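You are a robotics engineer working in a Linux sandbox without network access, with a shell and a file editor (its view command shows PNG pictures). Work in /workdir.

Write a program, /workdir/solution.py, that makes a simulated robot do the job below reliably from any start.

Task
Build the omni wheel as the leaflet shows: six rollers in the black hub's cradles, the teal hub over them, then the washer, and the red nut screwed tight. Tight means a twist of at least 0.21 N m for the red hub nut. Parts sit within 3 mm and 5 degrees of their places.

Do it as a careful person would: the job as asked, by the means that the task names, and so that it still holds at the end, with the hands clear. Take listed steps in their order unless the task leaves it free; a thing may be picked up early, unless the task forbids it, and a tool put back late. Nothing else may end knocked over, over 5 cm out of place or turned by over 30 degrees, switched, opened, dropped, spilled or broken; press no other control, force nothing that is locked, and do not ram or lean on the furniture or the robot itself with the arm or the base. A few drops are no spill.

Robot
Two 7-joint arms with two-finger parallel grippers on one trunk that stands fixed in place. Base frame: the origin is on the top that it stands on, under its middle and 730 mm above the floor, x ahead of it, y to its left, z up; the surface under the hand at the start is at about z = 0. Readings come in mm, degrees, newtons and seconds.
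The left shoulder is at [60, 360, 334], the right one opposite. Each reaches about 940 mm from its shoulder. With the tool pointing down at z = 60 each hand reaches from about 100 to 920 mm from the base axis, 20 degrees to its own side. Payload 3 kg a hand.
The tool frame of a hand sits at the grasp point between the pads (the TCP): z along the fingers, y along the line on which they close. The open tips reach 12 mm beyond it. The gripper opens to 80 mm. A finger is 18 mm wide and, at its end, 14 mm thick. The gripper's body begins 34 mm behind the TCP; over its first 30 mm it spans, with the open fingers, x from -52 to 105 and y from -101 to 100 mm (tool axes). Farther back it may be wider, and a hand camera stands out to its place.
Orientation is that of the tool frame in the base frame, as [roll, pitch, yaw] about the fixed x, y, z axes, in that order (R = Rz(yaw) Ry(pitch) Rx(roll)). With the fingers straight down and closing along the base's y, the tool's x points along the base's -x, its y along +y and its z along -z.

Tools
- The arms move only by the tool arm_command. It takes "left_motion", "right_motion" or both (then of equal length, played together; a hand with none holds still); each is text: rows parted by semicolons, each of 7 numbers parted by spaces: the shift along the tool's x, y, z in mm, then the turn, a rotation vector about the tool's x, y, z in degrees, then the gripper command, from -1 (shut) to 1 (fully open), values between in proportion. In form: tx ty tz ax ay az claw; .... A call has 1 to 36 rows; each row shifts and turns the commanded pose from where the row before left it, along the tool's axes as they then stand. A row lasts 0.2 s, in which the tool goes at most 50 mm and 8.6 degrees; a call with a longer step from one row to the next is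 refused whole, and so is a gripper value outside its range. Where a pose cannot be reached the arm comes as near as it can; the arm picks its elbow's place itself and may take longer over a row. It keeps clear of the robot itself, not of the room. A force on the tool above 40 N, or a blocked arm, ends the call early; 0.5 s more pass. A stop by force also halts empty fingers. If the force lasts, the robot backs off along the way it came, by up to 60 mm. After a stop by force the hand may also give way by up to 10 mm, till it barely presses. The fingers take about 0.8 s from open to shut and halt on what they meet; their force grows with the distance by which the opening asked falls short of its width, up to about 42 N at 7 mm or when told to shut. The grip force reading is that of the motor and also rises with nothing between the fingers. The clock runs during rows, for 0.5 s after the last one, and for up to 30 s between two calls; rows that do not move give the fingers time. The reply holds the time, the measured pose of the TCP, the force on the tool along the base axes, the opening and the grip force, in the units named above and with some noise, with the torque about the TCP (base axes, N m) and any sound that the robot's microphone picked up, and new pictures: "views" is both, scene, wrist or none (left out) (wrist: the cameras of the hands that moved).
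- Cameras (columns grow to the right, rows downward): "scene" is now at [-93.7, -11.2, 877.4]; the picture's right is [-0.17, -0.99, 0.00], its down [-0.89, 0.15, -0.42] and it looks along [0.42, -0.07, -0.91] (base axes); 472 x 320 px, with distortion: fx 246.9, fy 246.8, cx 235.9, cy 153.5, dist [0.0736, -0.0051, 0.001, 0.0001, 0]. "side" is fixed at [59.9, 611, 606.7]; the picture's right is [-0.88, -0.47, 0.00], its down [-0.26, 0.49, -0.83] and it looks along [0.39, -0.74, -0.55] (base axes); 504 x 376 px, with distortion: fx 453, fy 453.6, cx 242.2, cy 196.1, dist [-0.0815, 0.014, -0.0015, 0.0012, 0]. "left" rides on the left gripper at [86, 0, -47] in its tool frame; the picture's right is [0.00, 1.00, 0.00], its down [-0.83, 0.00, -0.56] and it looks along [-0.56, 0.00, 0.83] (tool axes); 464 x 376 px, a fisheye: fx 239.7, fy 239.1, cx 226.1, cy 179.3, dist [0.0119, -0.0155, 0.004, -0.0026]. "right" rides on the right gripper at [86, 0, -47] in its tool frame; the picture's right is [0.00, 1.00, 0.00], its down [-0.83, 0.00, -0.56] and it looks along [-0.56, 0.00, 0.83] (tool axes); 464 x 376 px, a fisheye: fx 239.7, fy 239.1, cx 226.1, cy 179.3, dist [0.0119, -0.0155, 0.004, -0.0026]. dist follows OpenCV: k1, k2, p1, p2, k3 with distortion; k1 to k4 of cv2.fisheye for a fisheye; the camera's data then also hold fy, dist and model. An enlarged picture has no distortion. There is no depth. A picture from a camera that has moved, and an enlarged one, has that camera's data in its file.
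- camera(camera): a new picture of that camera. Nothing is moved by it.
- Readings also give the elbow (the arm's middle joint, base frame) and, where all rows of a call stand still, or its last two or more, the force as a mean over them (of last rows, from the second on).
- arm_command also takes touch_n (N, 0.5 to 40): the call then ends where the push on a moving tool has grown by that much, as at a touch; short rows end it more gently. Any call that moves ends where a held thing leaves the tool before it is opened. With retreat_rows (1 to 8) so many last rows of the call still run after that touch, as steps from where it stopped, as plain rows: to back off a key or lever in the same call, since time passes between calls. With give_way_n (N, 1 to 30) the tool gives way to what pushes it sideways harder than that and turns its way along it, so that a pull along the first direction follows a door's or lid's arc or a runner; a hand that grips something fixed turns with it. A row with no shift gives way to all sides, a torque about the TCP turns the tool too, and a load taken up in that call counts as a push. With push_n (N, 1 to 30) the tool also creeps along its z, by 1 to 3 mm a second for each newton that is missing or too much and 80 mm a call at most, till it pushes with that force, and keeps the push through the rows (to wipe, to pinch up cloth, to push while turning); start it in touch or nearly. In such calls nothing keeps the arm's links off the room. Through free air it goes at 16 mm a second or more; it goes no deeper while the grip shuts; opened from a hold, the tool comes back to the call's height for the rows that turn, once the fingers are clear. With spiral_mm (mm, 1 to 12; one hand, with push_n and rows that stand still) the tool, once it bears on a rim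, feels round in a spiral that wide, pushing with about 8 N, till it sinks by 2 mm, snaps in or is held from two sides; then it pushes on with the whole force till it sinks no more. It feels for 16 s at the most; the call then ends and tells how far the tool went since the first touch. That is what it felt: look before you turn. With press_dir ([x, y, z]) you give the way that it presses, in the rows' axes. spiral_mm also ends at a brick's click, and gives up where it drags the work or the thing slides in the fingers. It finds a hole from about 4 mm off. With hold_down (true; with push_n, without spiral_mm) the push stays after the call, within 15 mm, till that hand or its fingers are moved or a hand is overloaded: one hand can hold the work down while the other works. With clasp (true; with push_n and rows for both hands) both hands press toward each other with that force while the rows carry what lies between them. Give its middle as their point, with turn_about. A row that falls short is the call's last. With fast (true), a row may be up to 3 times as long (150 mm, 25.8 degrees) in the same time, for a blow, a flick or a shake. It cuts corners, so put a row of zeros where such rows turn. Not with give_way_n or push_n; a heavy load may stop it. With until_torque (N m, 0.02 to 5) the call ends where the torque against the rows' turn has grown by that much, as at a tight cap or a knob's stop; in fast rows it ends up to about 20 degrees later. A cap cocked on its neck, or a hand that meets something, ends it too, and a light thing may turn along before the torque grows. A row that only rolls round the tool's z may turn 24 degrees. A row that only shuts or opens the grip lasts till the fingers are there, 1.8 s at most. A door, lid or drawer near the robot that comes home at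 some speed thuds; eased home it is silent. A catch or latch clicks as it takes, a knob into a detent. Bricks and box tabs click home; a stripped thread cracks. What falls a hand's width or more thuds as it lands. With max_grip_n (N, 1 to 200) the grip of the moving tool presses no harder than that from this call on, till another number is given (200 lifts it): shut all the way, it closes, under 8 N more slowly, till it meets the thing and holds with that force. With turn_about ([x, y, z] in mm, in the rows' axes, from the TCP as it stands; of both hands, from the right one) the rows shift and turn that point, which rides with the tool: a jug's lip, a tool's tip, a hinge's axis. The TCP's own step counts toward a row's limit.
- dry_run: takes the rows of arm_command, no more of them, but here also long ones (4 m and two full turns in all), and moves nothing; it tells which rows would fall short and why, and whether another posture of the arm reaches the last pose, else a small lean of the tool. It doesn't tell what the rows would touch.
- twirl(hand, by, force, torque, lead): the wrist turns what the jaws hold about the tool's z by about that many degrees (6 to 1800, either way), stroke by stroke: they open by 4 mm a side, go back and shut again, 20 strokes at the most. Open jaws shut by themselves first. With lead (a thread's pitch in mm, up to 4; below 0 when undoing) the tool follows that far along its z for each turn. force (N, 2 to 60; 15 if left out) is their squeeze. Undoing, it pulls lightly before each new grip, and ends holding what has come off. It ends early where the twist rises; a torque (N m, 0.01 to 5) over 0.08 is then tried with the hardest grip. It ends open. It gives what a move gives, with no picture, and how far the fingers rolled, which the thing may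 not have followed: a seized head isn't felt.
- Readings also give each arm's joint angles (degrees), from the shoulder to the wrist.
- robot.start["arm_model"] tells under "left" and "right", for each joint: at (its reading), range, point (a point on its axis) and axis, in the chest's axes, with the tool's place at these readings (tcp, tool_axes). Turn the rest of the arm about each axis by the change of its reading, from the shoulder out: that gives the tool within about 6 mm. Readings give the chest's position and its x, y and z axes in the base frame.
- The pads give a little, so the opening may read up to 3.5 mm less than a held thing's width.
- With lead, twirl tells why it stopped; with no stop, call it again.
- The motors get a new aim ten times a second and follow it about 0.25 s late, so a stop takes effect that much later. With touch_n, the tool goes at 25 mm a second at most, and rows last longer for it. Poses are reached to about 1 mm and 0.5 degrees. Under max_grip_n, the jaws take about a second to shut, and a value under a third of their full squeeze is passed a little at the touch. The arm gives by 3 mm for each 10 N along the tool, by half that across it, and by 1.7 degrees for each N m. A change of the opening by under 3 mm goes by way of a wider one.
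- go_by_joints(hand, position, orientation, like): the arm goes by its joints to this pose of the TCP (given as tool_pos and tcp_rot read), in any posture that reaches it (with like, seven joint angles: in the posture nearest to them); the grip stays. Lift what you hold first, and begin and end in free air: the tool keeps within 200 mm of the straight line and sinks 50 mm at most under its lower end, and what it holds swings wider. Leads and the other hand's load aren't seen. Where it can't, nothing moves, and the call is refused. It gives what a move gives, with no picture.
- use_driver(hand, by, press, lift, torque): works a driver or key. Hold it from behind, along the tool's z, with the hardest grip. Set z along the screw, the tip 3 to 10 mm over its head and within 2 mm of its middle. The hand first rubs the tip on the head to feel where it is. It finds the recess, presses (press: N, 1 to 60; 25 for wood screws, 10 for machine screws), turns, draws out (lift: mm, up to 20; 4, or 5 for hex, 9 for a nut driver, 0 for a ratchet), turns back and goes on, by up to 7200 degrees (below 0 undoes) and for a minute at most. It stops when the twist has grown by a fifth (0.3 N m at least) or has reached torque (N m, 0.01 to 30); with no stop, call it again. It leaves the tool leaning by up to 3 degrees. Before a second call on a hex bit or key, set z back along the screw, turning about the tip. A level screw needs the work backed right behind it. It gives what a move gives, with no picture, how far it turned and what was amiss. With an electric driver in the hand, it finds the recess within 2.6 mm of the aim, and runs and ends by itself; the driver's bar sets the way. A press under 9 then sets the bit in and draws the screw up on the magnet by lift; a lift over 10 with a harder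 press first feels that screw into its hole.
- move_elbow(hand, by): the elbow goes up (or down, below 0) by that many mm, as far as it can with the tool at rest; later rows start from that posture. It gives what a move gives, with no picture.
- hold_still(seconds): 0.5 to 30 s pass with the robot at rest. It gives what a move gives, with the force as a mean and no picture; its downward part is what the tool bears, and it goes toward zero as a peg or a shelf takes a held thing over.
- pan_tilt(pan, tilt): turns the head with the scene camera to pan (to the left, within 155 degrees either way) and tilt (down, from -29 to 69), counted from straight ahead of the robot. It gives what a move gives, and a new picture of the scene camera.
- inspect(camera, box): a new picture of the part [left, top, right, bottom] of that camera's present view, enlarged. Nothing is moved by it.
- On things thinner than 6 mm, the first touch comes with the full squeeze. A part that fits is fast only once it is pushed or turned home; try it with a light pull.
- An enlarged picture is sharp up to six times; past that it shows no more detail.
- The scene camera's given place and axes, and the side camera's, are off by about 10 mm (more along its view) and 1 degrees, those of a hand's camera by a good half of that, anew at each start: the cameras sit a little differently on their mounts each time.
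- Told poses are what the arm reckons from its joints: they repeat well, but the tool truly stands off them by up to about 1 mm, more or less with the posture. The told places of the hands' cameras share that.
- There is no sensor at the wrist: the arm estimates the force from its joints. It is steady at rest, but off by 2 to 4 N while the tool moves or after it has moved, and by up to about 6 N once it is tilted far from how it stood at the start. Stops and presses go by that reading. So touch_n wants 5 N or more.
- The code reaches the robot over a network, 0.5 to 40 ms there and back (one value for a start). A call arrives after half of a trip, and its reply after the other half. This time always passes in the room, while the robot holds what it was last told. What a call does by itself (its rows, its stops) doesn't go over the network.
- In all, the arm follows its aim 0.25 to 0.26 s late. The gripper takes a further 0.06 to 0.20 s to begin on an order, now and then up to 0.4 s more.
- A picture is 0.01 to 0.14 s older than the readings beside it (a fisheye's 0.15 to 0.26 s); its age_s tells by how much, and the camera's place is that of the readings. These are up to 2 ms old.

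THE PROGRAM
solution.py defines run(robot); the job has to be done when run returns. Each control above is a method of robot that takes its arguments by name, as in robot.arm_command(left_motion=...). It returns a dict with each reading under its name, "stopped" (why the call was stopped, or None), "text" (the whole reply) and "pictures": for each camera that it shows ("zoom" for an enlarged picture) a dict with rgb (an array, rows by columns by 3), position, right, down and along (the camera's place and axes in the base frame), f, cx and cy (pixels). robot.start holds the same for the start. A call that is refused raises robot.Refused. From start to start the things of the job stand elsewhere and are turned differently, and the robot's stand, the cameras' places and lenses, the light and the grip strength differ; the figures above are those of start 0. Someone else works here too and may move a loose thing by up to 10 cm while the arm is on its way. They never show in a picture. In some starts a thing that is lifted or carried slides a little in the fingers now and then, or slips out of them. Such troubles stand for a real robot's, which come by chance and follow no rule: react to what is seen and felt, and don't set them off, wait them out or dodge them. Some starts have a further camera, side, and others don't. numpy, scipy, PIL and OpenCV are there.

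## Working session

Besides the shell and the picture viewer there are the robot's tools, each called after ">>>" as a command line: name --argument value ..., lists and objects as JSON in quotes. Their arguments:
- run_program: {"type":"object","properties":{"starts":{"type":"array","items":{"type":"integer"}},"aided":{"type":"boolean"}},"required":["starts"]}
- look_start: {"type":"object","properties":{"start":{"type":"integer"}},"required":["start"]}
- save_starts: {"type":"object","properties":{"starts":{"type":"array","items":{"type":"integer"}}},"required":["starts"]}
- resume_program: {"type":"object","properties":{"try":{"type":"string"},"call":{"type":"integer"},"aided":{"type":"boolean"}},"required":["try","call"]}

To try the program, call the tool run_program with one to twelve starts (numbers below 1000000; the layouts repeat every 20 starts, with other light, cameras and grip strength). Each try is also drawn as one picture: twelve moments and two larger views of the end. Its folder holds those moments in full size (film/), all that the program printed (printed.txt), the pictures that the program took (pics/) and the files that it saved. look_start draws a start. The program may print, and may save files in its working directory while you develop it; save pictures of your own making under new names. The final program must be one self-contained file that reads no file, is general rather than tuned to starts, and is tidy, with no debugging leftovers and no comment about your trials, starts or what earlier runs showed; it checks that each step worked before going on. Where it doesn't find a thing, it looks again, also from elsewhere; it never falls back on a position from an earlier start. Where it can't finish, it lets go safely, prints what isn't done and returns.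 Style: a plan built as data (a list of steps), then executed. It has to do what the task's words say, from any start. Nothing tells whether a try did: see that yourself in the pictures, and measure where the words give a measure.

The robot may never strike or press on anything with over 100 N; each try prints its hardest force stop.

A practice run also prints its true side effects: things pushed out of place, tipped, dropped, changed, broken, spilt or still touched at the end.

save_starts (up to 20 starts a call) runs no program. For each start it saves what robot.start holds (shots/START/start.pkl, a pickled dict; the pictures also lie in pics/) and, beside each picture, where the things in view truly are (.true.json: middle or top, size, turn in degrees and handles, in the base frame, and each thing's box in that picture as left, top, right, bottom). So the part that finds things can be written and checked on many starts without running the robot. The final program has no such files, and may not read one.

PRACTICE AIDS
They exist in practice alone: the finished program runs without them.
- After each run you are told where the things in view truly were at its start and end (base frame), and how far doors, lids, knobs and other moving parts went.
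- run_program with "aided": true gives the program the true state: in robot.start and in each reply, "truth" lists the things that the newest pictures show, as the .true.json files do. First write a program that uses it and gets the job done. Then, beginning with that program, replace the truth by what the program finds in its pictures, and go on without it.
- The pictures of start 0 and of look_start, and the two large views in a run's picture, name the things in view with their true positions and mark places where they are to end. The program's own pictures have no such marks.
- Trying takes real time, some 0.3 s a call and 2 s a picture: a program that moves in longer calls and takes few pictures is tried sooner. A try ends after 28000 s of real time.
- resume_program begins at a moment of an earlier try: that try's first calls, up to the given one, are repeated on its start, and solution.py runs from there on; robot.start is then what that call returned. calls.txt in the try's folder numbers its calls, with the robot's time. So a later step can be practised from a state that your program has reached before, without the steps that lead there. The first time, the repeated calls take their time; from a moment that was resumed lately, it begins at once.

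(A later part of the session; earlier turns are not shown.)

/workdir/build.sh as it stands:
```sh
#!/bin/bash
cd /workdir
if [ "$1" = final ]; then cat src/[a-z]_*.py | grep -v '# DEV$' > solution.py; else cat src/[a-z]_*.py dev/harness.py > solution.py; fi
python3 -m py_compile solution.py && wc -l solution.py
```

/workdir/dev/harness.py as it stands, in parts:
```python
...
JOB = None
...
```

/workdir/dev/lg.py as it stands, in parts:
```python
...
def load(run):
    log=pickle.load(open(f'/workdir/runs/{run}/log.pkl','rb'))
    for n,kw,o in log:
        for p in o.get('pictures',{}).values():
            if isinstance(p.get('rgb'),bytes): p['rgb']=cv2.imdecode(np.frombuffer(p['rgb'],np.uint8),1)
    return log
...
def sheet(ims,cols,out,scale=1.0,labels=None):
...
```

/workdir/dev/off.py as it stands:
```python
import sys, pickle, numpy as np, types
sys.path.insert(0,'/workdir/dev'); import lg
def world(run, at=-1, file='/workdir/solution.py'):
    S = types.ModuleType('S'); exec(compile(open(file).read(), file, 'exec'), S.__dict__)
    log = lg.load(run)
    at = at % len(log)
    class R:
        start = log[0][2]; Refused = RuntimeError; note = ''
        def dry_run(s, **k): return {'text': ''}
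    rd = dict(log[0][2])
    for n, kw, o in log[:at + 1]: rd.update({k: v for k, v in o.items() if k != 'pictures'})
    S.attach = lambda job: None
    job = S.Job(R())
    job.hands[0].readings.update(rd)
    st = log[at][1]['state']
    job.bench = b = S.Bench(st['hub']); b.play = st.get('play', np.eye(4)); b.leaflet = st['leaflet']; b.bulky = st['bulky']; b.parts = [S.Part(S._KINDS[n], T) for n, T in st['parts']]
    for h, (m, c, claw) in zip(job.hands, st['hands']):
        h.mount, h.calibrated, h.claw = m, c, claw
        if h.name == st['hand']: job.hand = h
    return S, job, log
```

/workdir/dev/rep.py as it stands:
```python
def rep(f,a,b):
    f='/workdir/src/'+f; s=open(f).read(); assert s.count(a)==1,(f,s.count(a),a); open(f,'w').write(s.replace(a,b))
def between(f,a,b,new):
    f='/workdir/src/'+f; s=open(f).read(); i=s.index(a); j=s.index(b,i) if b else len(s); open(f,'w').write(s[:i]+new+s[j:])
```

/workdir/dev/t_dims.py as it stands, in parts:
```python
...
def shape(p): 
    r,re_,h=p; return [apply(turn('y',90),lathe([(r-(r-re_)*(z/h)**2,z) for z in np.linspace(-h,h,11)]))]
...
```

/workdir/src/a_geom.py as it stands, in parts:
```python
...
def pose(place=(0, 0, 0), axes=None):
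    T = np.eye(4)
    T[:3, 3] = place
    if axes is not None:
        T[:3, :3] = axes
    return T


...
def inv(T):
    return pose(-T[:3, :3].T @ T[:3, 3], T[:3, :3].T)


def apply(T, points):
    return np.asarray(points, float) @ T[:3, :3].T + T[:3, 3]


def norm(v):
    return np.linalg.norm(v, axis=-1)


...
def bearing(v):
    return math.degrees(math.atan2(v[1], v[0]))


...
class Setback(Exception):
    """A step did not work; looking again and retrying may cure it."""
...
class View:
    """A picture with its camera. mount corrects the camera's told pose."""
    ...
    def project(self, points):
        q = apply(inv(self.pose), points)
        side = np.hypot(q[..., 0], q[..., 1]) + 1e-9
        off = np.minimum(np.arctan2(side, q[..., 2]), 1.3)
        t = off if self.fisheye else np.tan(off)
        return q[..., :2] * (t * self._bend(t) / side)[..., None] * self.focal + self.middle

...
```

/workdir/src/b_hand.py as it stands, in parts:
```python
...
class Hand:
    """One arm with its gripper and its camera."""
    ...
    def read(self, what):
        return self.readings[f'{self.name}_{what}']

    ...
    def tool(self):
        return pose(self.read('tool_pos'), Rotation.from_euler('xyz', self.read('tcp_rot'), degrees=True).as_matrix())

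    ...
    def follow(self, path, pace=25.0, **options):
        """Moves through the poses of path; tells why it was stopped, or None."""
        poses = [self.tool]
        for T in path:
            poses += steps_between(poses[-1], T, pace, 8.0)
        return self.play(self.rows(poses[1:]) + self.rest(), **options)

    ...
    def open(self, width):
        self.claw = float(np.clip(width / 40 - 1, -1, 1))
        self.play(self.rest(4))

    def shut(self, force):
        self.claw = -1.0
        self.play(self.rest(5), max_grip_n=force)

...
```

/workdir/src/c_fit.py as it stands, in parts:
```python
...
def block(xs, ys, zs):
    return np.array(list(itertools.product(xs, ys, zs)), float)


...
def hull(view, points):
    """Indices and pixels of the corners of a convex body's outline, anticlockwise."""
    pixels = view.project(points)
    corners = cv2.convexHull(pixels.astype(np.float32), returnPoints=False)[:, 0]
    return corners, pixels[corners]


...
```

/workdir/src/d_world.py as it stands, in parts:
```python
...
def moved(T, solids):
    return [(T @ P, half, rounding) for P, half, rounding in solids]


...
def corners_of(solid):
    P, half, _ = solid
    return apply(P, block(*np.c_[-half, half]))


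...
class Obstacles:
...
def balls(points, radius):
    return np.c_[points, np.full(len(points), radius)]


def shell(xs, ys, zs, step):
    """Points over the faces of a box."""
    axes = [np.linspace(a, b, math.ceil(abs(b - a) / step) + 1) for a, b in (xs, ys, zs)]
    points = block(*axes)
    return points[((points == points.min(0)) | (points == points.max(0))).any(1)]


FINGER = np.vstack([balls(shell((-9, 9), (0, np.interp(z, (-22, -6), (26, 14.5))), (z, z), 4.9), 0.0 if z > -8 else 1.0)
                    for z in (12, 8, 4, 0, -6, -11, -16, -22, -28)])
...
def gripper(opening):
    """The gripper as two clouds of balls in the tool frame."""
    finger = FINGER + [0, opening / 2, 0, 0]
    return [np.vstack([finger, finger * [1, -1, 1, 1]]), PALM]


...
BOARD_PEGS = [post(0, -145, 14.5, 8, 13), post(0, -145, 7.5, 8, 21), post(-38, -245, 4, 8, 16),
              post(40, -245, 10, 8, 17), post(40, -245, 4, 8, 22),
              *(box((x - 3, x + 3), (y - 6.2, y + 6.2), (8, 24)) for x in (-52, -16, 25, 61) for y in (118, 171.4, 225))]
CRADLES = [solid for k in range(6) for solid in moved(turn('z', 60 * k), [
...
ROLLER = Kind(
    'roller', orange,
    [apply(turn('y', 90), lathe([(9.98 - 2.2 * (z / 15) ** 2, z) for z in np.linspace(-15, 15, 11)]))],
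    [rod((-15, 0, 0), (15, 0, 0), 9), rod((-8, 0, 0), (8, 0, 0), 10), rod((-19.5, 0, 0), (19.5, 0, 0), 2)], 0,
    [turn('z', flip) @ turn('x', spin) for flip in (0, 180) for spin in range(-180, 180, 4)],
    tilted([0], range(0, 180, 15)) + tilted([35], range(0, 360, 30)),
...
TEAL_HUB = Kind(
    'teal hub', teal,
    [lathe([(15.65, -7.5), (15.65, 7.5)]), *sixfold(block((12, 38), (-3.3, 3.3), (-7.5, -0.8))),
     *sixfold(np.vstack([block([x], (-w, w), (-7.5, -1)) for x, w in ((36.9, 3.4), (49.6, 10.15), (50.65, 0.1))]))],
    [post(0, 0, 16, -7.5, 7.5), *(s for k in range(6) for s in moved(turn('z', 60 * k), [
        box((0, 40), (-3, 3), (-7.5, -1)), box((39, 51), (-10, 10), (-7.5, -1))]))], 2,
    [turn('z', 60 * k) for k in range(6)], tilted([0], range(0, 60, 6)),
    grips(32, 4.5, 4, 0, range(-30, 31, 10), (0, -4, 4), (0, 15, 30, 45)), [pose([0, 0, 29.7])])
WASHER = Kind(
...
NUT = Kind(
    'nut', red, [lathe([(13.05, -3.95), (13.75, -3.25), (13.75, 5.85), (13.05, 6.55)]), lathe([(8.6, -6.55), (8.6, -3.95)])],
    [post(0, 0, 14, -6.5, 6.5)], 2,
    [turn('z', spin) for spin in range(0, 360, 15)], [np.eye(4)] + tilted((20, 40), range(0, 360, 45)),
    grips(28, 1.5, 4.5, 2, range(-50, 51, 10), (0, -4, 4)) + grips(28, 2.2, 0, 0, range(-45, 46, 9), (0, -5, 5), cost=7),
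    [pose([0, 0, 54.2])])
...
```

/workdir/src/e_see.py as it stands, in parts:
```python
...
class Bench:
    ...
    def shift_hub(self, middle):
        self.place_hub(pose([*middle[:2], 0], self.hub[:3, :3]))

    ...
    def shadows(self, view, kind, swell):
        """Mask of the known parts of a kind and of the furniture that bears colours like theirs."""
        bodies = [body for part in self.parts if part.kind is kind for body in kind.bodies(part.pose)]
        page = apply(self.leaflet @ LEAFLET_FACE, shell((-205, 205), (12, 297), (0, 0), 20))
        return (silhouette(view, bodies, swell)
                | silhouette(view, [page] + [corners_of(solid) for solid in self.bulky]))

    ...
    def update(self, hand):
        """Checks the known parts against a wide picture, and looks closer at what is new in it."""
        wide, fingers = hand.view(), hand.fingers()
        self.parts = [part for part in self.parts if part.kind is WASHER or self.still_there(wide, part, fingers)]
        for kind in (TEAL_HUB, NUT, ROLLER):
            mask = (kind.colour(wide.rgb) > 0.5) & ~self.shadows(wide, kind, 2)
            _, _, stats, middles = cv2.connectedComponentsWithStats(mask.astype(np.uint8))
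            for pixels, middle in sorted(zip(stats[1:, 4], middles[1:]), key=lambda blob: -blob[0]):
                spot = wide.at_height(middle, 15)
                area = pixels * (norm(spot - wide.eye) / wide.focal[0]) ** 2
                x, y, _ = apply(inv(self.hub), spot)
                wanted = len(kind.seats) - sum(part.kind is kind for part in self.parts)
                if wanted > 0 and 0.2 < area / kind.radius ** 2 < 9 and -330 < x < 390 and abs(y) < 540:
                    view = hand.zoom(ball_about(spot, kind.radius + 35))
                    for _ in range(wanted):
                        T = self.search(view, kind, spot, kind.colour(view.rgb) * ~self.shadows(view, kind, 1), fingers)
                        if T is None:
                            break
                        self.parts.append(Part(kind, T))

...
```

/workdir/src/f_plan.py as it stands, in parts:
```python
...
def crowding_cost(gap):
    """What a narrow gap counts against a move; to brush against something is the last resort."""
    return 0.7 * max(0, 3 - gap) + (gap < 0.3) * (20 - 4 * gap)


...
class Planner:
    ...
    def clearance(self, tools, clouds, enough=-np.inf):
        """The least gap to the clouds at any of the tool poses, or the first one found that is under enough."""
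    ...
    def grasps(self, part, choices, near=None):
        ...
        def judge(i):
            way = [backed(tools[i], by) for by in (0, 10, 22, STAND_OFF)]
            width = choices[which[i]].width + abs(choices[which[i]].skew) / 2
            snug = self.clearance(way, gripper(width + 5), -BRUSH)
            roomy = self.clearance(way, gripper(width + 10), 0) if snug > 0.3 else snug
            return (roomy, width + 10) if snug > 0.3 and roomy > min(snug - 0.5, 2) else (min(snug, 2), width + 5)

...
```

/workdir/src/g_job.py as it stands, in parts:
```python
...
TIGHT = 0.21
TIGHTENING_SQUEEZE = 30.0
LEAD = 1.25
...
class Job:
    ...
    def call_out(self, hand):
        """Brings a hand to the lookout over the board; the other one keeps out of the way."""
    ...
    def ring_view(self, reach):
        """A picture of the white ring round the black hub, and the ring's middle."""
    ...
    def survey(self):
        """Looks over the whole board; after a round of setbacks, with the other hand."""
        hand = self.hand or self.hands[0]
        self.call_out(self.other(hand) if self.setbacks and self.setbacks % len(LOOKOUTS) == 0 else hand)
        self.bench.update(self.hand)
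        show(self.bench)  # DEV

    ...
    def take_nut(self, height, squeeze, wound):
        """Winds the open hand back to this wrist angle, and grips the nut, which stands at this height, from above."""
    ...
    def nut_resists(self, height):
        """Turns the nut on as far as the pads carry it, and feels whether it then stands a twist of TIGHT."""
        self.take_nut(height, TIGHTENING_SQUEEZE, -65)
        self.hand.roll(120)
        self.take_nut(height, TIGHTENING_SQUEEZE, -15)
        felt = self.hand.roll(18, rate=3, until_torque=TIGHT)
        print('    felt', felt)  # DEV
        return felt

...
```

>>> resume_program --try "040_start1043" --call 349 --aided true

```text
start 1043: the program ran to its end; ended at 1110 s after 375 calls; force stops 0; side effects: none; picture: runs/041_start1043/film.png
truly, at the start (base frame, mm): orange roller middle [368.0, 87.0, 18.0], turned 123.0 degrees; orange roller middle [403.0, -48.0, 10.0], turned -179.0 degrees; orange roller middle [147.0, 138.0, 10.0], turned 166.0 degrees; orange roller middle [400.0, -146.0, 10.0], turned 32.0 degrees; orange roller middle [282.0, 50.0, 18.0], turned -68.0 degrees; orange roller middle [185.0, 38.0, 18.0], turned 164.0 degrees; teal upper hub middle [214.0, -217.0, 18.0], turned -160.0 degrees; steel hub washer middle [318.0, -315.0, 19.0], turned -90.0 degrees; red hub nut middle [138.0, -111.0, 7.0], turned 104.0 degrees; orange club t-shirt middle [536.0, -500.0, 39.0], its own corners (two of the hem, then the upper outer ends) [[617.0, -504.0, 6.0], [541.0, -523.0, 5.0], [520.0, -401.0, 5.0], [597.0, -573.0, 7.0]], the middle of its top edge [444.0, -447.0, 6.0], 17% lying open; gray shirt tote middle [545.0, -490.0, 43.0], turned 90.0 degrees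; leaflet middle [561.0, -83.0, 133.0], turned -88.0 degrees
truly, at the end (base frame, mm): orange roller middle [314.0, -49.0, 19.0], turned 119.0 degrees; orange roller middle [277.0, -112.0, 19.0], turned 179.0 degrees; orange roller middle [241.0, -49.0, 19.0], turned -121.0 degrees; orange roller middle [241.0, -91.0, 19.0], turned -60.0 degrees; orange roller middle [313.0, -91.0, 19.0], turned -120.0 degrees; orange roller middle [278.0, -28.0, 19.0], turned 180.0 degrees; teal upper hub middle [277.0, -70.0, 29.0], turned -150.0 degrees; steel hub washer middle [278.0, -70.0, 38.0], turned -92.0 degrees; red hub nut middle [278.0, -70.0, 46.0], turned 69.0 degrees; black lower hub middle [278.0, -70.0, 31.0], turned -91.0 degrees; omni wheel kit board middle [270.0, -70.0, 12.0], turned -90.0 degrees; leaflet middle [561.0, -83.0, 133.0], turned -88.0 degrees
air 0.08 ['-', 'S8', '-', '-', '-']
air 0.12 ['-', '-', '-', '-', '-']
air 0.16 ['-', '-', '-', '-', '-']
air 0.21 ['-', '-', '-', '-', '-']
grip 30 25.3 0.12 ['S10', 'S10', 'S30', 'S10'] (82.0, -89.0)
grip 30 26.4 0.16 ['S14', 'S12', 'S14', 'S14'] (82.0, -89.0)
grip 30 25.6 0.21 ['-', 'S10', 'S30', '-'] (80.0, -91.0)
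grip 30 26.4 0.26 ['S30', 'S14', '-', '-'] (79.0, -91.0)
grip 30 25.7 0.32 ['-', '-', '-', '-'] (78.0, -91.0)
grip 30 29.5 0.4 ['-', '-', '-', '-'] (77.0, -91.0)
grip 200 44.2 0.12 ['S0', 'S2', 'S2', 'S2'] (74.0, -89.0)
grip 200 44.1 0.16 ['S3', 'S3', 'S3', 'S2'] (73.0, -89.0)
grip 200 43.5 0.21 ['S4', 'S2', 'S3', 'S3'] (73.0, -89.0)
grip 200 43.9 0.26 ['-', 'S1', 'S5', 'S3'] (72.0, -89.0)
grip 200 43.6 0.32 ['S4', 'S4', 'S6', 'S4'] (72.0, -89.0)
grip 200 43.6 0.4 ['S6', 'S5', 'S6', 'S6'] (71.0, -89.0)
   [372] twirl: clock: 1092.4 | fingers rolled: 120.0 | strokes: 2
0.25 (69.0, -91.0) ['clock: 1092.4', 'fingers rolled: 120.0', 'strokes: 2']
   [373] twirl: clock: 1110.2 | fingers rolled: 120.0 | strokes: 2
0.4 (69.0, -91.0) ['clock: 1110.2', 'fingers rolled: 120.0', 'strokes: 2']
```

```bash
cd /workdir && cat > /tmp/e.py <<'EOF'
import sys; sys.path.insert(0,'dev')
from rep import *
rep('g_job.py','TIGHTENING_SQUEEZE = 30.0','TIGHTENING_SQUEEZE = 35.0\nFULL_SQUEEZE = 200.0')
rep('g_job.py','self.take_nut(height, TIGHTENING_SQUEEZE, -15)','self.take_nut(height, FULL_SQUEEZE, -15)')
EOF
python3 /tmp/e.py; ./build.sh; for r in 1024 1033 1036 1034 1039; do echo == $r; grep -n -B5 -A1 "did not\|not where it was\|met something\|not seen well\|no place" runs/040_start$r/debug.txt -h | grep -v survey | cut -c1-200; done
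```

```text
2004 solution.py
== 1024
45-plan right roller [236.29 307.69  17.94] cost 2.0 lean [10.] grip 1.0 30.0
46-   [140] close roller [235.7 306.5  17.5] yaw 31.3 tilt 2.6 share 1.00 | err [-1.3 -1.5 -0.5] true yaw -149.0 tilt 4 z [7.0, 29.0]
47-   gripped 18.2 15.7
48-   [145] held roller [241.9 310.   56.5] yaw 31.2 tilt 3.7 share 0.85 | err [-0.1 -1.  -0.5] true yaw -149.0 tilt 4 z [46.0, 68.0] in hand [-0.38 -0.21  9.57] axis [-55.6  -0.2 -13.8]
49-   [147] arm_command stopped: stopped in row 12 (right hand): the held thing left the tool
50:six rollers in the cradles: the right hand did not arrive (stopped in row 12 (right hand): the held thing left the tool; the commanded pose is now the measured one)
51-   seen nut [ 443.7 -120.5    7.5] yaw 1.3 tilt 7.3 | err [-1.3 -0.5  0.5] true yaw -15.0 tilt 0 z [0.0, 13.0]
--
75-   seen nut [ 446.  -119.5    6.6] yaw 4.2 tilt 0.7 | err [ 1.   0.5 -0.4] true yaw -15.0 tilt 0 z [0.0, 13.0]
77-plan right roller [261.83 214.49  18.08] cost 11.1 lean [0.] grip 11.0 45.0
78-   [222] close roller [262.7 213.2  18.1] yaw 41.0 tilt 4.1 share 1.00 | err [-0.3 -0.8  0.1] true yaw -139.0 tilt 4 z [7.0, 29.0]
79-   gripped 28.8 16.1
80:six rollers in the cradles: the fingers did not close on the roller
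81-   seen nut [ 444.3 -120.5    7.4] yaw 6.0 tilt 6.5 | err [-0.7 -0.5  0.4] true yaw -15.0 tilt 0 z [0.0, 13.0]
82-   seen roller [260.  212.6  18. ] yaw 26.3 tilt 1.1 | err [-0.  -0.4 -0. ] true yaw -152.0 tilt 0 z [8.0, 27.0]
84-plan right roller [259.97 212.59  17.98] cost 2.8 lean [0.] grip 1.0 25.0
85-   [239] close roller [260.  212.1  17.8] yaw 28.0 tilt 0.2 share 0.98 | err [ 0.  -0.9 -0.2] true yaw -152.0 tilt 0 z [8.0, 27.0]
86-   [241] arm_command stopped: stopped in row 7 (right hand): touch
87:six rollers in the cradles: the fingers met something on the way to the roller
88-   seen nut [ 443.9 -120.8    6.6] yaw -22.0 tilt 0.8 | err [-1.1 -0.8 -0.4] true yaw -15.0 tilt 0 z [0.0, 13.0]
89-   seen roller [259.3 211.8  18. ] yaw 28.2 tilt 3.4 | err [-0.7 -1.2 -0. ] true yaw -152.0 tilt 4 z [7.0, 29.0]
91-plan right roller [259.29 211.84  17.96] cost 6.6 lean [0.] grip 1.0 25.0
92-   [253] close roller [259.2 211.3  18. ] yaw 28.2 tilt 3.4 share 1.00 | err [-0.8 -1.7 -0. ] true yaw -152.0 tilt 4 z [7.0, 29.0]
93-   [255] arm_command stopped: stopped in row 7 (right hand): touch
94:six rollers in the cradles: the fingers met something on the way to the roller
95-   seen nut [ 445.2 -121.2    9.6] yaw -159.7 tilt 27.4 | err [ 0.2 -1.2  2.6] true yaw -15.0 tilt 0 z [0.0, 13.0]
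96-   seen roller [259.7 210.8  18.1] yaw 26.1 tilt 5.6 | err [-0.3 -2.2  0.1] true yaw -152.0 tilt 4 z [7.0, 29.0]
98-plan right roller [259.75 210.78  18.09] cost 6.3 lean [0.] grip 1.0 30.0
99-   [267] close roller [259.7 211.6  17.9] yaw 28.1 tilt 3.9 share 0.99 | err [-0.3 -1.4 -0.1] true yaw -152.0 tilt 4 z [7.0, 29.0]
100-   [270] arm_command stopped: stopped in row 8 (right hand): touch
101:six rollers in the cradles: the fingers met something on the way to the roller
102-   seen nut [ 445.6 -119.8    6.6] yaw -12.1 tilt 0.7 | err [ 0.6  0.2 -0.4] true yaw -15.0 tilt 0 z [0.0, 13.0]
== 1033
52-   seen teal hub [106.  -58.9  16.1] yaw 31.7 tilt 8.2 | err [-1.  -0.9  2.1] true yaw 1.0 tilt 8 z [0.0, 28.0]
54-plan right roller [197.42 180.4   17.98] cost 1.8 lean [0.] grip 0.0 25.0
55-   [146] close roller [196.3 181.1  17.8] yaw 128.9 tilt -3.9 share 1.00 | err [-0.7  0.1 -0.2] true yaw -51.0 tilt 4 z [7.0, 29.0]
56-   [148] arm_command stopped: stopped in row 7 (right hand): touch
57:six rollers in the cradles: the fingers met something on the way to the roller
58-   seen teal hub [106.1 -58.7  14.3] yaw 31.7 tilt 7.4 | err [-0.9 -0.7  0.3] true yaw 1.0 tilt 8 z [0.0, 28.0]
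--
124-   [305] arm_command stopped: stopped in row 19 (left hand): touch
125-   lowered [0.17 0.15] [0.37 0.35 3.36] [1.0, 0.7, 0.7] lean [23.33] feeler 0.0 0 0
126-   hub [228.51 -70.43   8.41] play [-0.4  0. ] 0.52 0.73
127-   [308] held teal hub [227.6 -70.   75.7] yaw -0.0 tilt 1.2 share 0.59 | err [ 0.6 -0.  -0.3] true yaw -30.0 tilt 1 z [67.0, 84.0] in hand [-0.12 -0.53 16.86] axis [-22.5  -1.5 -52.7]
128-   [308] held teal hub [227.6 -69.8  75.6] yaw 0.0 tilt 1.2 share 0.60 | err [ 0.6  0.2 -0.4] true yaw -30.0 tilt 1 z [67.0, 84.0] in hand [-0.29 -0.64 17.01] axis [-22.4  -1.5 -52.7]
129:teal hub over the rollers: the teal hub is not seen well in the fingers
130-   [311] arm_command stopped: stopped in row 3 (left hand): touch
== 1036
52-   [159] seated roller [365.1 -49.7  18.8] yaw 120.0 tilt -0.0 share 0.87 | err [ 0.1 -0.7 -0.2] true yaw -60.0 tilt 0 z [9.0, 29.0]
54-plan right roller [340.61  88.64  18.01] cost 3.9 lean [0.] grip 2.0 25.0
55-   [168] close roller [339.7  87.9  17.7] yaw 157.8 tilt -3.1 share 1.00 | err [-0.3 -0.1 -0.3] true yaw -22.0 tilt 4 z [7.0, 29.0]
56-   [170] arm_command stopped: stopped in row 7 (right hand): touch
57:six rollers in the cradles: the fingers met something on the way to the roller
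58-   seen roller [ 235.5 -136.1   24. ] yaw 124.4 tilt -43.4 | err [-56.5 -46.1   5. ] true yaw 120.0 tilt 0 z [9.0, 29.0]
--
68-   lowered [ 0.06 -0.18] [ 0.23 -0.08 -0.23] [1.2, -0.7, 2.1] lean [8.33] feeler 0.0 0 0
69-   [196] seated roller [292.4 -50.   19.1] yaw -120.3 tilt 0.3 share 0.88 | err [ 0.4 -1.   0.1] true yaw -120.0 tilt 0 z [9.0, 29.0]
71-plan left roller [ 235.54 -136.11   23.96] cost 15.4 lean [23.37] grip 12.0 37.5
72-   [209] close roller [ 236.6 -134.3   25.4] yaw 116.6 tilt -55.1 share 0.48 | err [-55.4 -44.3   6.4] true yaw 120.0 tilt 0 z [9.0, 29.0]
73:six rollers in the cradles: the roller is not where it was
74-   seen nut [ 232.  -135.3   14.6] yaw 103.0 tilt 0.9 | err [ 1.  -0.3 -0.4] true yaw 161.0 tilt 0 z [8.0, 21.0]
== 1034
57-   [174] seated roller [291.8  58.8  18.9] yaw -59.5 tilt -0.1 share 0.86 | err [-0.2  0.8 -0.1] true yaw -59.0 tilt 0 z [9.0, 29.0]
59-plan right roller [295.58 185.03  18.03] cost 3.2 lean [0.] grip 2.0 25.0
60-   [183] close roller [297.8 185.2  17.7] yaw 152.5 tilt 4.2 share 1.00 | err [ 0.8  1.2 -0.3] true yaw -27.0 tilt 4 z [7.0, 29.0]
61-   [185] arm_command stopped: stopped in row 8 (right hand): touch
62:six rollers in the cradles: the fingers met something on the way to the roller
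63-   seen roller [299.4 183.9  18.1] yaw 152.1 tilt 3.2 | err [ 2.4 -0.1  0.1] true yaw -27.0 tilt 4 z [7.0, 29.0]
== 1039
9-   seen roller [198.  -34.8  10.1] yaw -154.9 tilt 4.1 | err [-2.  -0.8  0.1] true yaw 25.0 tilt 4 z [-1.0, 21.0]
11-plan left roller [402.79 237.25  18.06] cost 3.7 lean [0.] grip 2.0 30.0
12-   [43] close roller [402.4 238.1  17.9] yaw 22.4 tilt 3.6 share 1.00 | err [-1.6 -0.9 -0.1] true yaw -158.0 tilt 4 z [7.0, 29.0]
13-   [45] arm_command stopped: stopped in row 7 (left hand): touch
14:six rollers in the cradles: the fingers met something on the way to the roller
15-   seen nut [409.4 -64.1  14.6] yaw 18.2 tilt 0.9 | err [-1.6 -2.1 -0.4] true yaw -116.0 tilt 0 z [8.0, 21.0]
```

```bash
cd /workdir && cat > /tmp/m.py <<'EOF'
import sys; sys.path.insert(0,'/workdir/dev')
import off, lg, numpy as np, cv2
ims=[];lab=[]
for run,i in [('040_start1024',241),('040_start1024',255),('040_start1024',270),('040_start1033',148),('040_start1036',170),('040_start1034',185),('040_start1039',45)]:
    S,job,log=off.world(run,i)
    h=job.hand; b=job.bench
    T=S.inv(b.hub)@h.tool
    part=min([p for p in b.parts if p.kind is S.ROLLER],key=lambda p:S.norm((p.pose-h.tool)[:3,3]))
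    pegs=S.Obstacles(S.moved(b.hub,S.BOARD_PEGS))
    print(run,i,'tool in hub',T[:3,3],round(S.bearing(T[:3,1])),'open',h.opening,'part in tool',(S.inv(h.tool)@part.pose)[:3,3],'F',h.read('ft_force'),'gap to pegs',round(pegs.clearance(S.gripper(h.opening)[0],h.tool),1))
    k=max(j for j in range(i) if log[j][0]=='inspect')
    v=S.View(log[k][2]['pictures']['zoom'],h.mount)
    im=np.clip((v.rgb/255.)**0.6*255,0,255).astype(np.uint8).copy()
    for side in (1,-1):
        tip=S.apply(h.tool,np.array([[-9,0,12],[9,0,12],[9,14.5,12],[-9,14.5,12]])*[1,side,1]+[0,side*h.opening/2,0])
        cv2.polylines(im,[v.project(tip).round().astype(np.int32)],True,(255,0,255),1)
    for s in S.moved(b.hub,S.BOARD_PEGS[5:]):
        c=S.corners_of(s); cv2.polylines(im,[S.hull(v,c)[1].round().astype(np.int32)],True,(0,255,0),1)
    ims.append(im);lab.append(f'{run[-4:]} {i}')
lg.sheet(ims,4,'/tmp/v.png',0.85,lab)
EOF
python3 /tmp/m.py; sed -n 105,135p runs/040_start1033/debug.txt | cut -c1-200 | grep -v stopped
```

```text
040_start1024 241 tool in hub [-70.92 178.99  33.4 ] -62 open 24.5 part in tool [ 2.93 -0.3  15.61] F [-0.6, -0.6, -0.6] gap to pegs -0.1
040_start1024 255 tool in hub [-71.62 178.39  33.4 ] 118 open 24.5 part in tool [-2.67  0.3  15.41] F [-0.7, 1.0, -0.1] gap to pegs 0.5
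040_start1024 270 tool in hub [-70.92 178.39  33.2 ] -62 open 24.5 part in tool [ 2.7  -0.64 15.33] F [-0.2, 1.0, -0.7] gap to pegs -0.1
040_start1033 148 tool in hub [-31.36 251.08  34.  ] -141 open 24.6 part in tool [-0.2   0.33 16.18] F [1.0, 0.9, -1.2] gap to pegs -0.3
040_start1036 170 tool in hub [  6.46 160.36  34.3 ] -112 open 25.2 part in tool [ 5.51  0.23 16.61] F [0.0, -1.7, 2.4] gap to pegs -0.0
040_start1034 185 tool in hub [-35.39 107.44  34.2 ] -117 open 25.4 part in tool [ 5.75  1.15 16.47] F [-0.1, 0.2, 1.2] gap to pegs -1.0
040_start1039 45 tool in hub [ 82.61 160.42  34.4 ] 112 open 29.7 part in tool [ 6.9   1.03 16.54] F [-1.0, 0.0, 0.5] gap to pegs 2.2
   [267] held roller [147.4  16.8  57.5] yaw 150.0 tilt 4.3 share 1.00 | err [ 0.4 -0.2 -0.5] true yaw -30.0 tilt 120 z [43.0, 72.0] in hand [-0.97  0.25  8.73] axis [-57.1   0.1  -4.5]
   hub [228.51 -70.25   8.02] play [-0.52  0.  ] -0.28 0.75
   [271] held roller [ 229.3 -112.8   44.8] yaw -179.8 tilt 0.6 share 0.98 | err [ 0.3 -0.8 -0.2] true yaw 0.0 tilt 112 z [32.0, 58.0] in hand [-0.42  0.43  8.85] axis [-57.1   0.2  -4.7]
   lowered [0.3  0.02] [-0.2   0.42 -0.23] [-1.1, -0.8, 0.8] lean [10.26] feeler 0.0 0 0
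   [276] seated roller [ 227.9 -111.9   19.4] yaw -0.7 tilt 0.3 share 0.87 | err [ 0.9 -0.9  0.4] true yaw 0.0 tilt 120 z [6.0, 32.0]
   seen teal hub [106.5 -58.6  15.3] yaw 31.6 tilt 8.3 | err [-0.5 -0.6  1.3] true yaw 1.0 tilt 8 z [0.0, 28.0]
   seen nut [ 103.8 -174.3    8.3] yaw 7.1 tilt 13.4 | err [-0.2 -0.3  1.3] true yaw -126.0 tilt 0 z [0.0, 13.0]
[283] survey t=482 cpu=79: 8 parts, 6 seated
plan left teal hub [106.52 -58.62  15.31] cost 5.4 lean [23.05] grip 3.0 42.0
   [288] close teal hub [107.1 -58.3  13.8] yaw 31.4 tilt 7.6 share 0.90 | err [ 0.1 -0.3 -0.2] true yaw 1.0 tilt 8 z [0.0, 28.0]
   gripped 30.8 18.6
   [294] held teal hub [117.4 -65.3  51. ] yaw 32.4 tilt 6.6 share 0.81 | err [-1.6  1.7  0. ] true yaw 4.0 tilt 7 z [36.0, 65.0] in hand [-0.91 -0.8  17.28] axis [-27.9  -0.1 -50. ]
   hub [228.15 -70.17   8.41] play [-0.16  0.16] 0.84 0.7
   [298] held teal hub [228.8 -71.2  74.3] yaw -0.0 tilt 0.5 share 0.75 | err [-0.2  1.8  0.3] true yaw -28.0 tilt 1 z [65.0, 83.0] in hand [-0.24 -1.13 17.05] axis [-28.2  -0.2 -49.9]
   lowered [0.64 0.08] [ 0.43 -0.02 10.47] [-1.5, 0.3, 1.2] lean [29.45] feeler 0.0 0 0
   hub [228.37 -70.19   8.33] play [-0.4   0.28] 0.52 0.73
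   [303] held teal hub [227.6 -70.8  75.7] yaw 2.9 tilt 6.1 share 0.63 | err [ 0.6  0.2 -0.3] true yaw -27.0 tilt 6 z [61.0, 90.0] in hand [-0.03 -0.75 16.8 ] axis [-22.7  -0.4 -52.6]
   lowered [0.17 0.15] [0.37 0.35 3.36] [1.0, 0.7, 0.7] lean [23.33] feeler 0.0 0 0
   hub [228.51 -70.43   8.41] play [-0.4  0. ] 0.52 0.73
   [308] held teal hub [227.6 -70.   75.7] yaw -0.0 tilt 1.2 share 0.59 | err [ 0.6 -0.  -0.3] true yaw -30.0 tilt 1 z [67.0, 84.0] in hand [-0.12 -0.53 16.86] axis [-22.5  -1.5 -52.7]
   [308] held teal hub [227.6 -69.8  75.6] yaw 0.0 tilt 1.2 share 0.60 | err [ 0.6  0.2 -0.4] true yaw -30.0 tilt 1 z [67.0, 84.0] in hand [-0.29 -0.64 17.01] axis [-22.4  -1.5 -52.7]
teal hub over the rollers: the teal hub is not seen well in the fingers
   seen teal hub [ 162.2 -251.9   16.2] yaw 39.7 tilt 0.4 | err [-0.8 -0.9  0.2] true yaw 70.0 tilt 0 z [8.0, 23.0]
   seen nut [ 103.1 -174.8    6.9] yaw -26.3 tilt 2.9 | err [-0.9 -0.8 -0.1] true yaw -126.0 tilt 0 z [0.0, 13.0]
[320] survey t=542 cpu=84: 8 parts, 6 seated
plan left teal hub [ 162.2  -251.95   16.22] cost 4.3 lean [20.] grip 2.0 42.0
   [324] close teal hub [ 163.2 -251.3   15.6] yaw 39.8 tilt 0.2 share 0.92 | err [ 0.2 -0.3 -0.4] true yaw 70.0 tilt 0 z [8.0, 23.0]
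```

View /tmp/v.png

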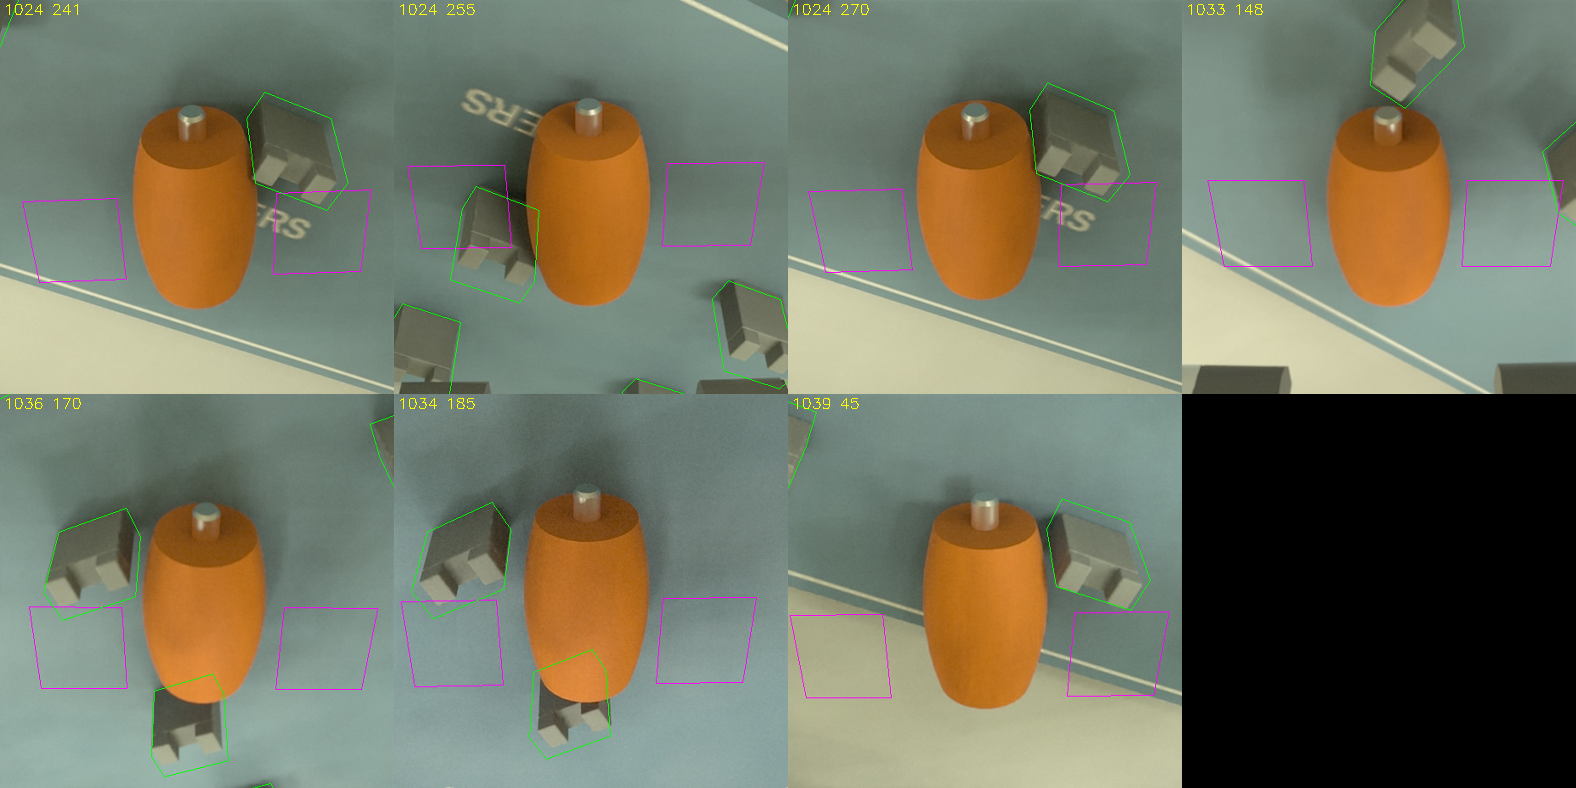

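```bash
cd /workdir && cat > /tmp/e.py <<'EOF'
import sys; sys.path.insert(0,'dev')
from rep import *
between('d_world.py','FINGER = np.vstack(','PALM =','''FINGERTIP = np.vstack([block((-9, 9), np.linspace(0, 14.5, 10), [12]), block(np.linspace(-9, 9, 13), (0, 14.5), [12])])
FINGER = np.vstack([balls(FINGERTIP, 0), *(
    balls(shell((-9, 9), (0, np.interp(z, (-22, -6), (26, 14.5))), (z, z), 4.9), 0.0 if z > -8 else 1.0)
    for z in (12, 8, 4, 0, -6, -11, -16, -22, -28))])
''')
rep('d_world.py','(y - 6.2, y + 6.2), (8, 24))','(y - 6.2, y + 6.2), (8, 23))')
rep('d_world.py',"(0, 15, 30, 45)), [pose([0, 0, 29.7])])","(0, 15, 30, 45)), [pose([0, 0, 29.7])], sure=0.5)")
rep('f_plan.py','return 0.7 * max(0, 3 - gap) + (gap < 0.3) * (20 - 4 * gap)','return 0.7 * max(0, 3 - gap) + 4 * max(0, 1.3 - gap) + 16 * (gap < 0.1)')
rep('f_plan.py','if snug > 0.3 else snug','if snug > 0.1 else snug')
rep('f_plan.py','if snug > 0.3 and roomy','if snug > 0.1 and roomy')
rep('e_see.py','''        for kind in (TEAL_HUB, NUT, ROLLER):
            mask = (kind.colour(wide.rgb) > 0.5) & ~self.shadows(wide, kind, 2)
''','''        coloured = (TEAL_HUB, NUT, ROLLER)
        likeliest = np.argmax([np.full(wide.rgb.shape[:2], 0.5), *(kind.colour(wide.rgb).round() for kind in coloured)], 0)
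        for label, kind in enumerate(coloured, 1):
            mask = (likeliest == label) & ~self.shadows(wide, kind, 2)
''')
rep('g_job.py','''        self.bench.update(self.hand)
        show''','''        middle = self.ring_view(110)[1]
        print('   ring off', middle - self.bench.hub[:3, 3])  # DEV
        if norm(middle[:2] - self.bench.hub[:2, 3]) > 8:
            self.bench.shift_hub(middle)
            self.hand.calibrated = False
            self.call_out(self.hand)
        self.bench.update(self.hand)
        show''')
EOF
python3 /tmp/e.py
cat >> dev/harness.py <<'EOF'
_P = eval(open('/workdir/dev/inject.txt').read())
_move = Hand.move
_DROPPED = Counter()
def _move2(self, path, pace=25.0):
    global _RNG
    if '_RNG' not in globals(): _RNG = np.random.default_rng(int(abs(JOB.robot.start['left_tool_pos'][0]) * 10) + int(JOB.robot.start['pictures']['left']['f'] * 100))
    if JOB.load and pace == 40 and len(path) > 3 and _DROPPED[JOB.load.kind.name] < (2 if JOB.load.kind is ROLLER else 1) and _RNG.random() < _P.get(JOB.load.kind.name, 0):
        _DROPPED[JOB.load.kind.name] += 1
        k = int(len(path) * _RNG.uniform(0.2, 1.0)) + 1
        self.follow(path[:k], pace); print('   INJECT drop', JOB.load.kind.name, self.tool[:3, 3], 'in hub', (inv(JOB.bench.hub) @ self.tool)[:3, 3])
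        self.open(self.opening + 5); self.shut(18)
        raise Setback('injected drop of ' + JOB.load.kind.name)
    return _move(self, path, pace)
Hand.move = _move2
EOF
echo "{'roller':0.3,'teal hub':0.6,'washer':0.8,'nut':0.8}" > dev/inject.txt; ./build.sh; cat dev/t_plan.py | head -40; timeout 500 python3 dev/t_plan.py 9 12 2>&1 | tail -30 | cut -c1-250
```

```text
2028 solution.py
import sys,time,json,glob,types; sys.path.insert(0,'dev'); sys.path.insert(0,'.')
import pickle
import solution as S
from solution import *
def layout(s):
    th={}
    for f in glob.glob(f'shots/{s}/pics/*.true.json'):
        for t in json.load(open(f))['things']: th[t['name'],tuple(t['centre'])]=t
    return list(th.values())
class Fake:
    def __init__(s,st): s.start=st
    def dry_run(s,**k): return {'text':'ok'}
def put(job,h,T):
    q=h.arm.solve([T])[0][0]; r=h.readings
    r[h.name+'_tool_pos']=T[:3,3].copy(); r[h.name+'_tcp_rot']=Rotation.from_matrix(T[:3,:3]).as_euler('xyz',degrees=True); r[h.name+'_joint angles']=q
def setup(s):
    job=Job(Fake(pickle.load(open(f'shots/{s}/start.pkl','rb')))); th=layout(s)
    w=[t for t in th if 'washer' in t['name']][0]['centre']; hub=pose([w[0]-40,w[1]+245,0]); b=job.bench=Bench(hub)
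    l=[t for t in th if 'leaflet' in t['name']][0]; b.leaflet=pose(l['centre'][:2]+[0])@turn('z',l['yaw']+90)@pose([-96.5,0,0])
    b.bulky=moved(hub,[box((138,390),(-590,-248),(0,95))])
    for t in th:
        c=np.array(t['centre'],float)
        if 'roller' in t['name']:
            T=pose(c)@turn('z',t['yaw'])
            if 11<c[2]<17: T=max((T@turn('y',a) for a in(37,-37)),key=lambda X:b.gap(ROLLER,X))
            b.parts.append(Part(ROLLER,T))
        if 'teal' in t['name'] or 'nut' in t['name']:
            k=TEAL_HUB if 'teal' in t['name'] else NUT
            T=max((pose(c)@turn('z',h)@turn('y',t['tilt'])@turn('z',t['yaw']+30-h) for h in range(0,360,10)),key=lambda X:b.gap(k,X))
            b.parts.append(Part(k,T))
    b.parts.append(Part(WASHER,hub@WASHER_POST))
    return job
def parkall(job):
    for h in job.hands: put(job,h,downward([400,360*h.side,520],-90*h.side))
def go(s):
    job=setup(s); b=job.bench; parkall(job); job.hand=job.hands[0]; out=[]; t0=time.time()
    for kind in (ROLLER,TEAL_HUB,WASHER,NUT):
        for _ in range(12):
            if not b.free_seats(kind): break
            parkall(job); put(job,job.hand,job.lookout(job.hand)); t=time.time()
9 49s r:ro c2 L10/13 | r:ro c2 L10/13 | r:ro c7 L16/13 | r:ro c10 L11/13 | r:ro c11 L4/8K | r:ro c34 L30/30 | r:te c1 L4/0 | l:wa c2 L10/10 | l:nu c2 L10/10
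12 16s l:ro c1 L0/8 | l:ro c3 L11/13 | l:ro c1 L0/8 | l:ro c2 L0/8 | r:ro c0 L0/8 | r:ro c9 L30/32 | l:te c0 L0/0 | l:wa c0 L0/0 | l:nu c10 L30/30
```

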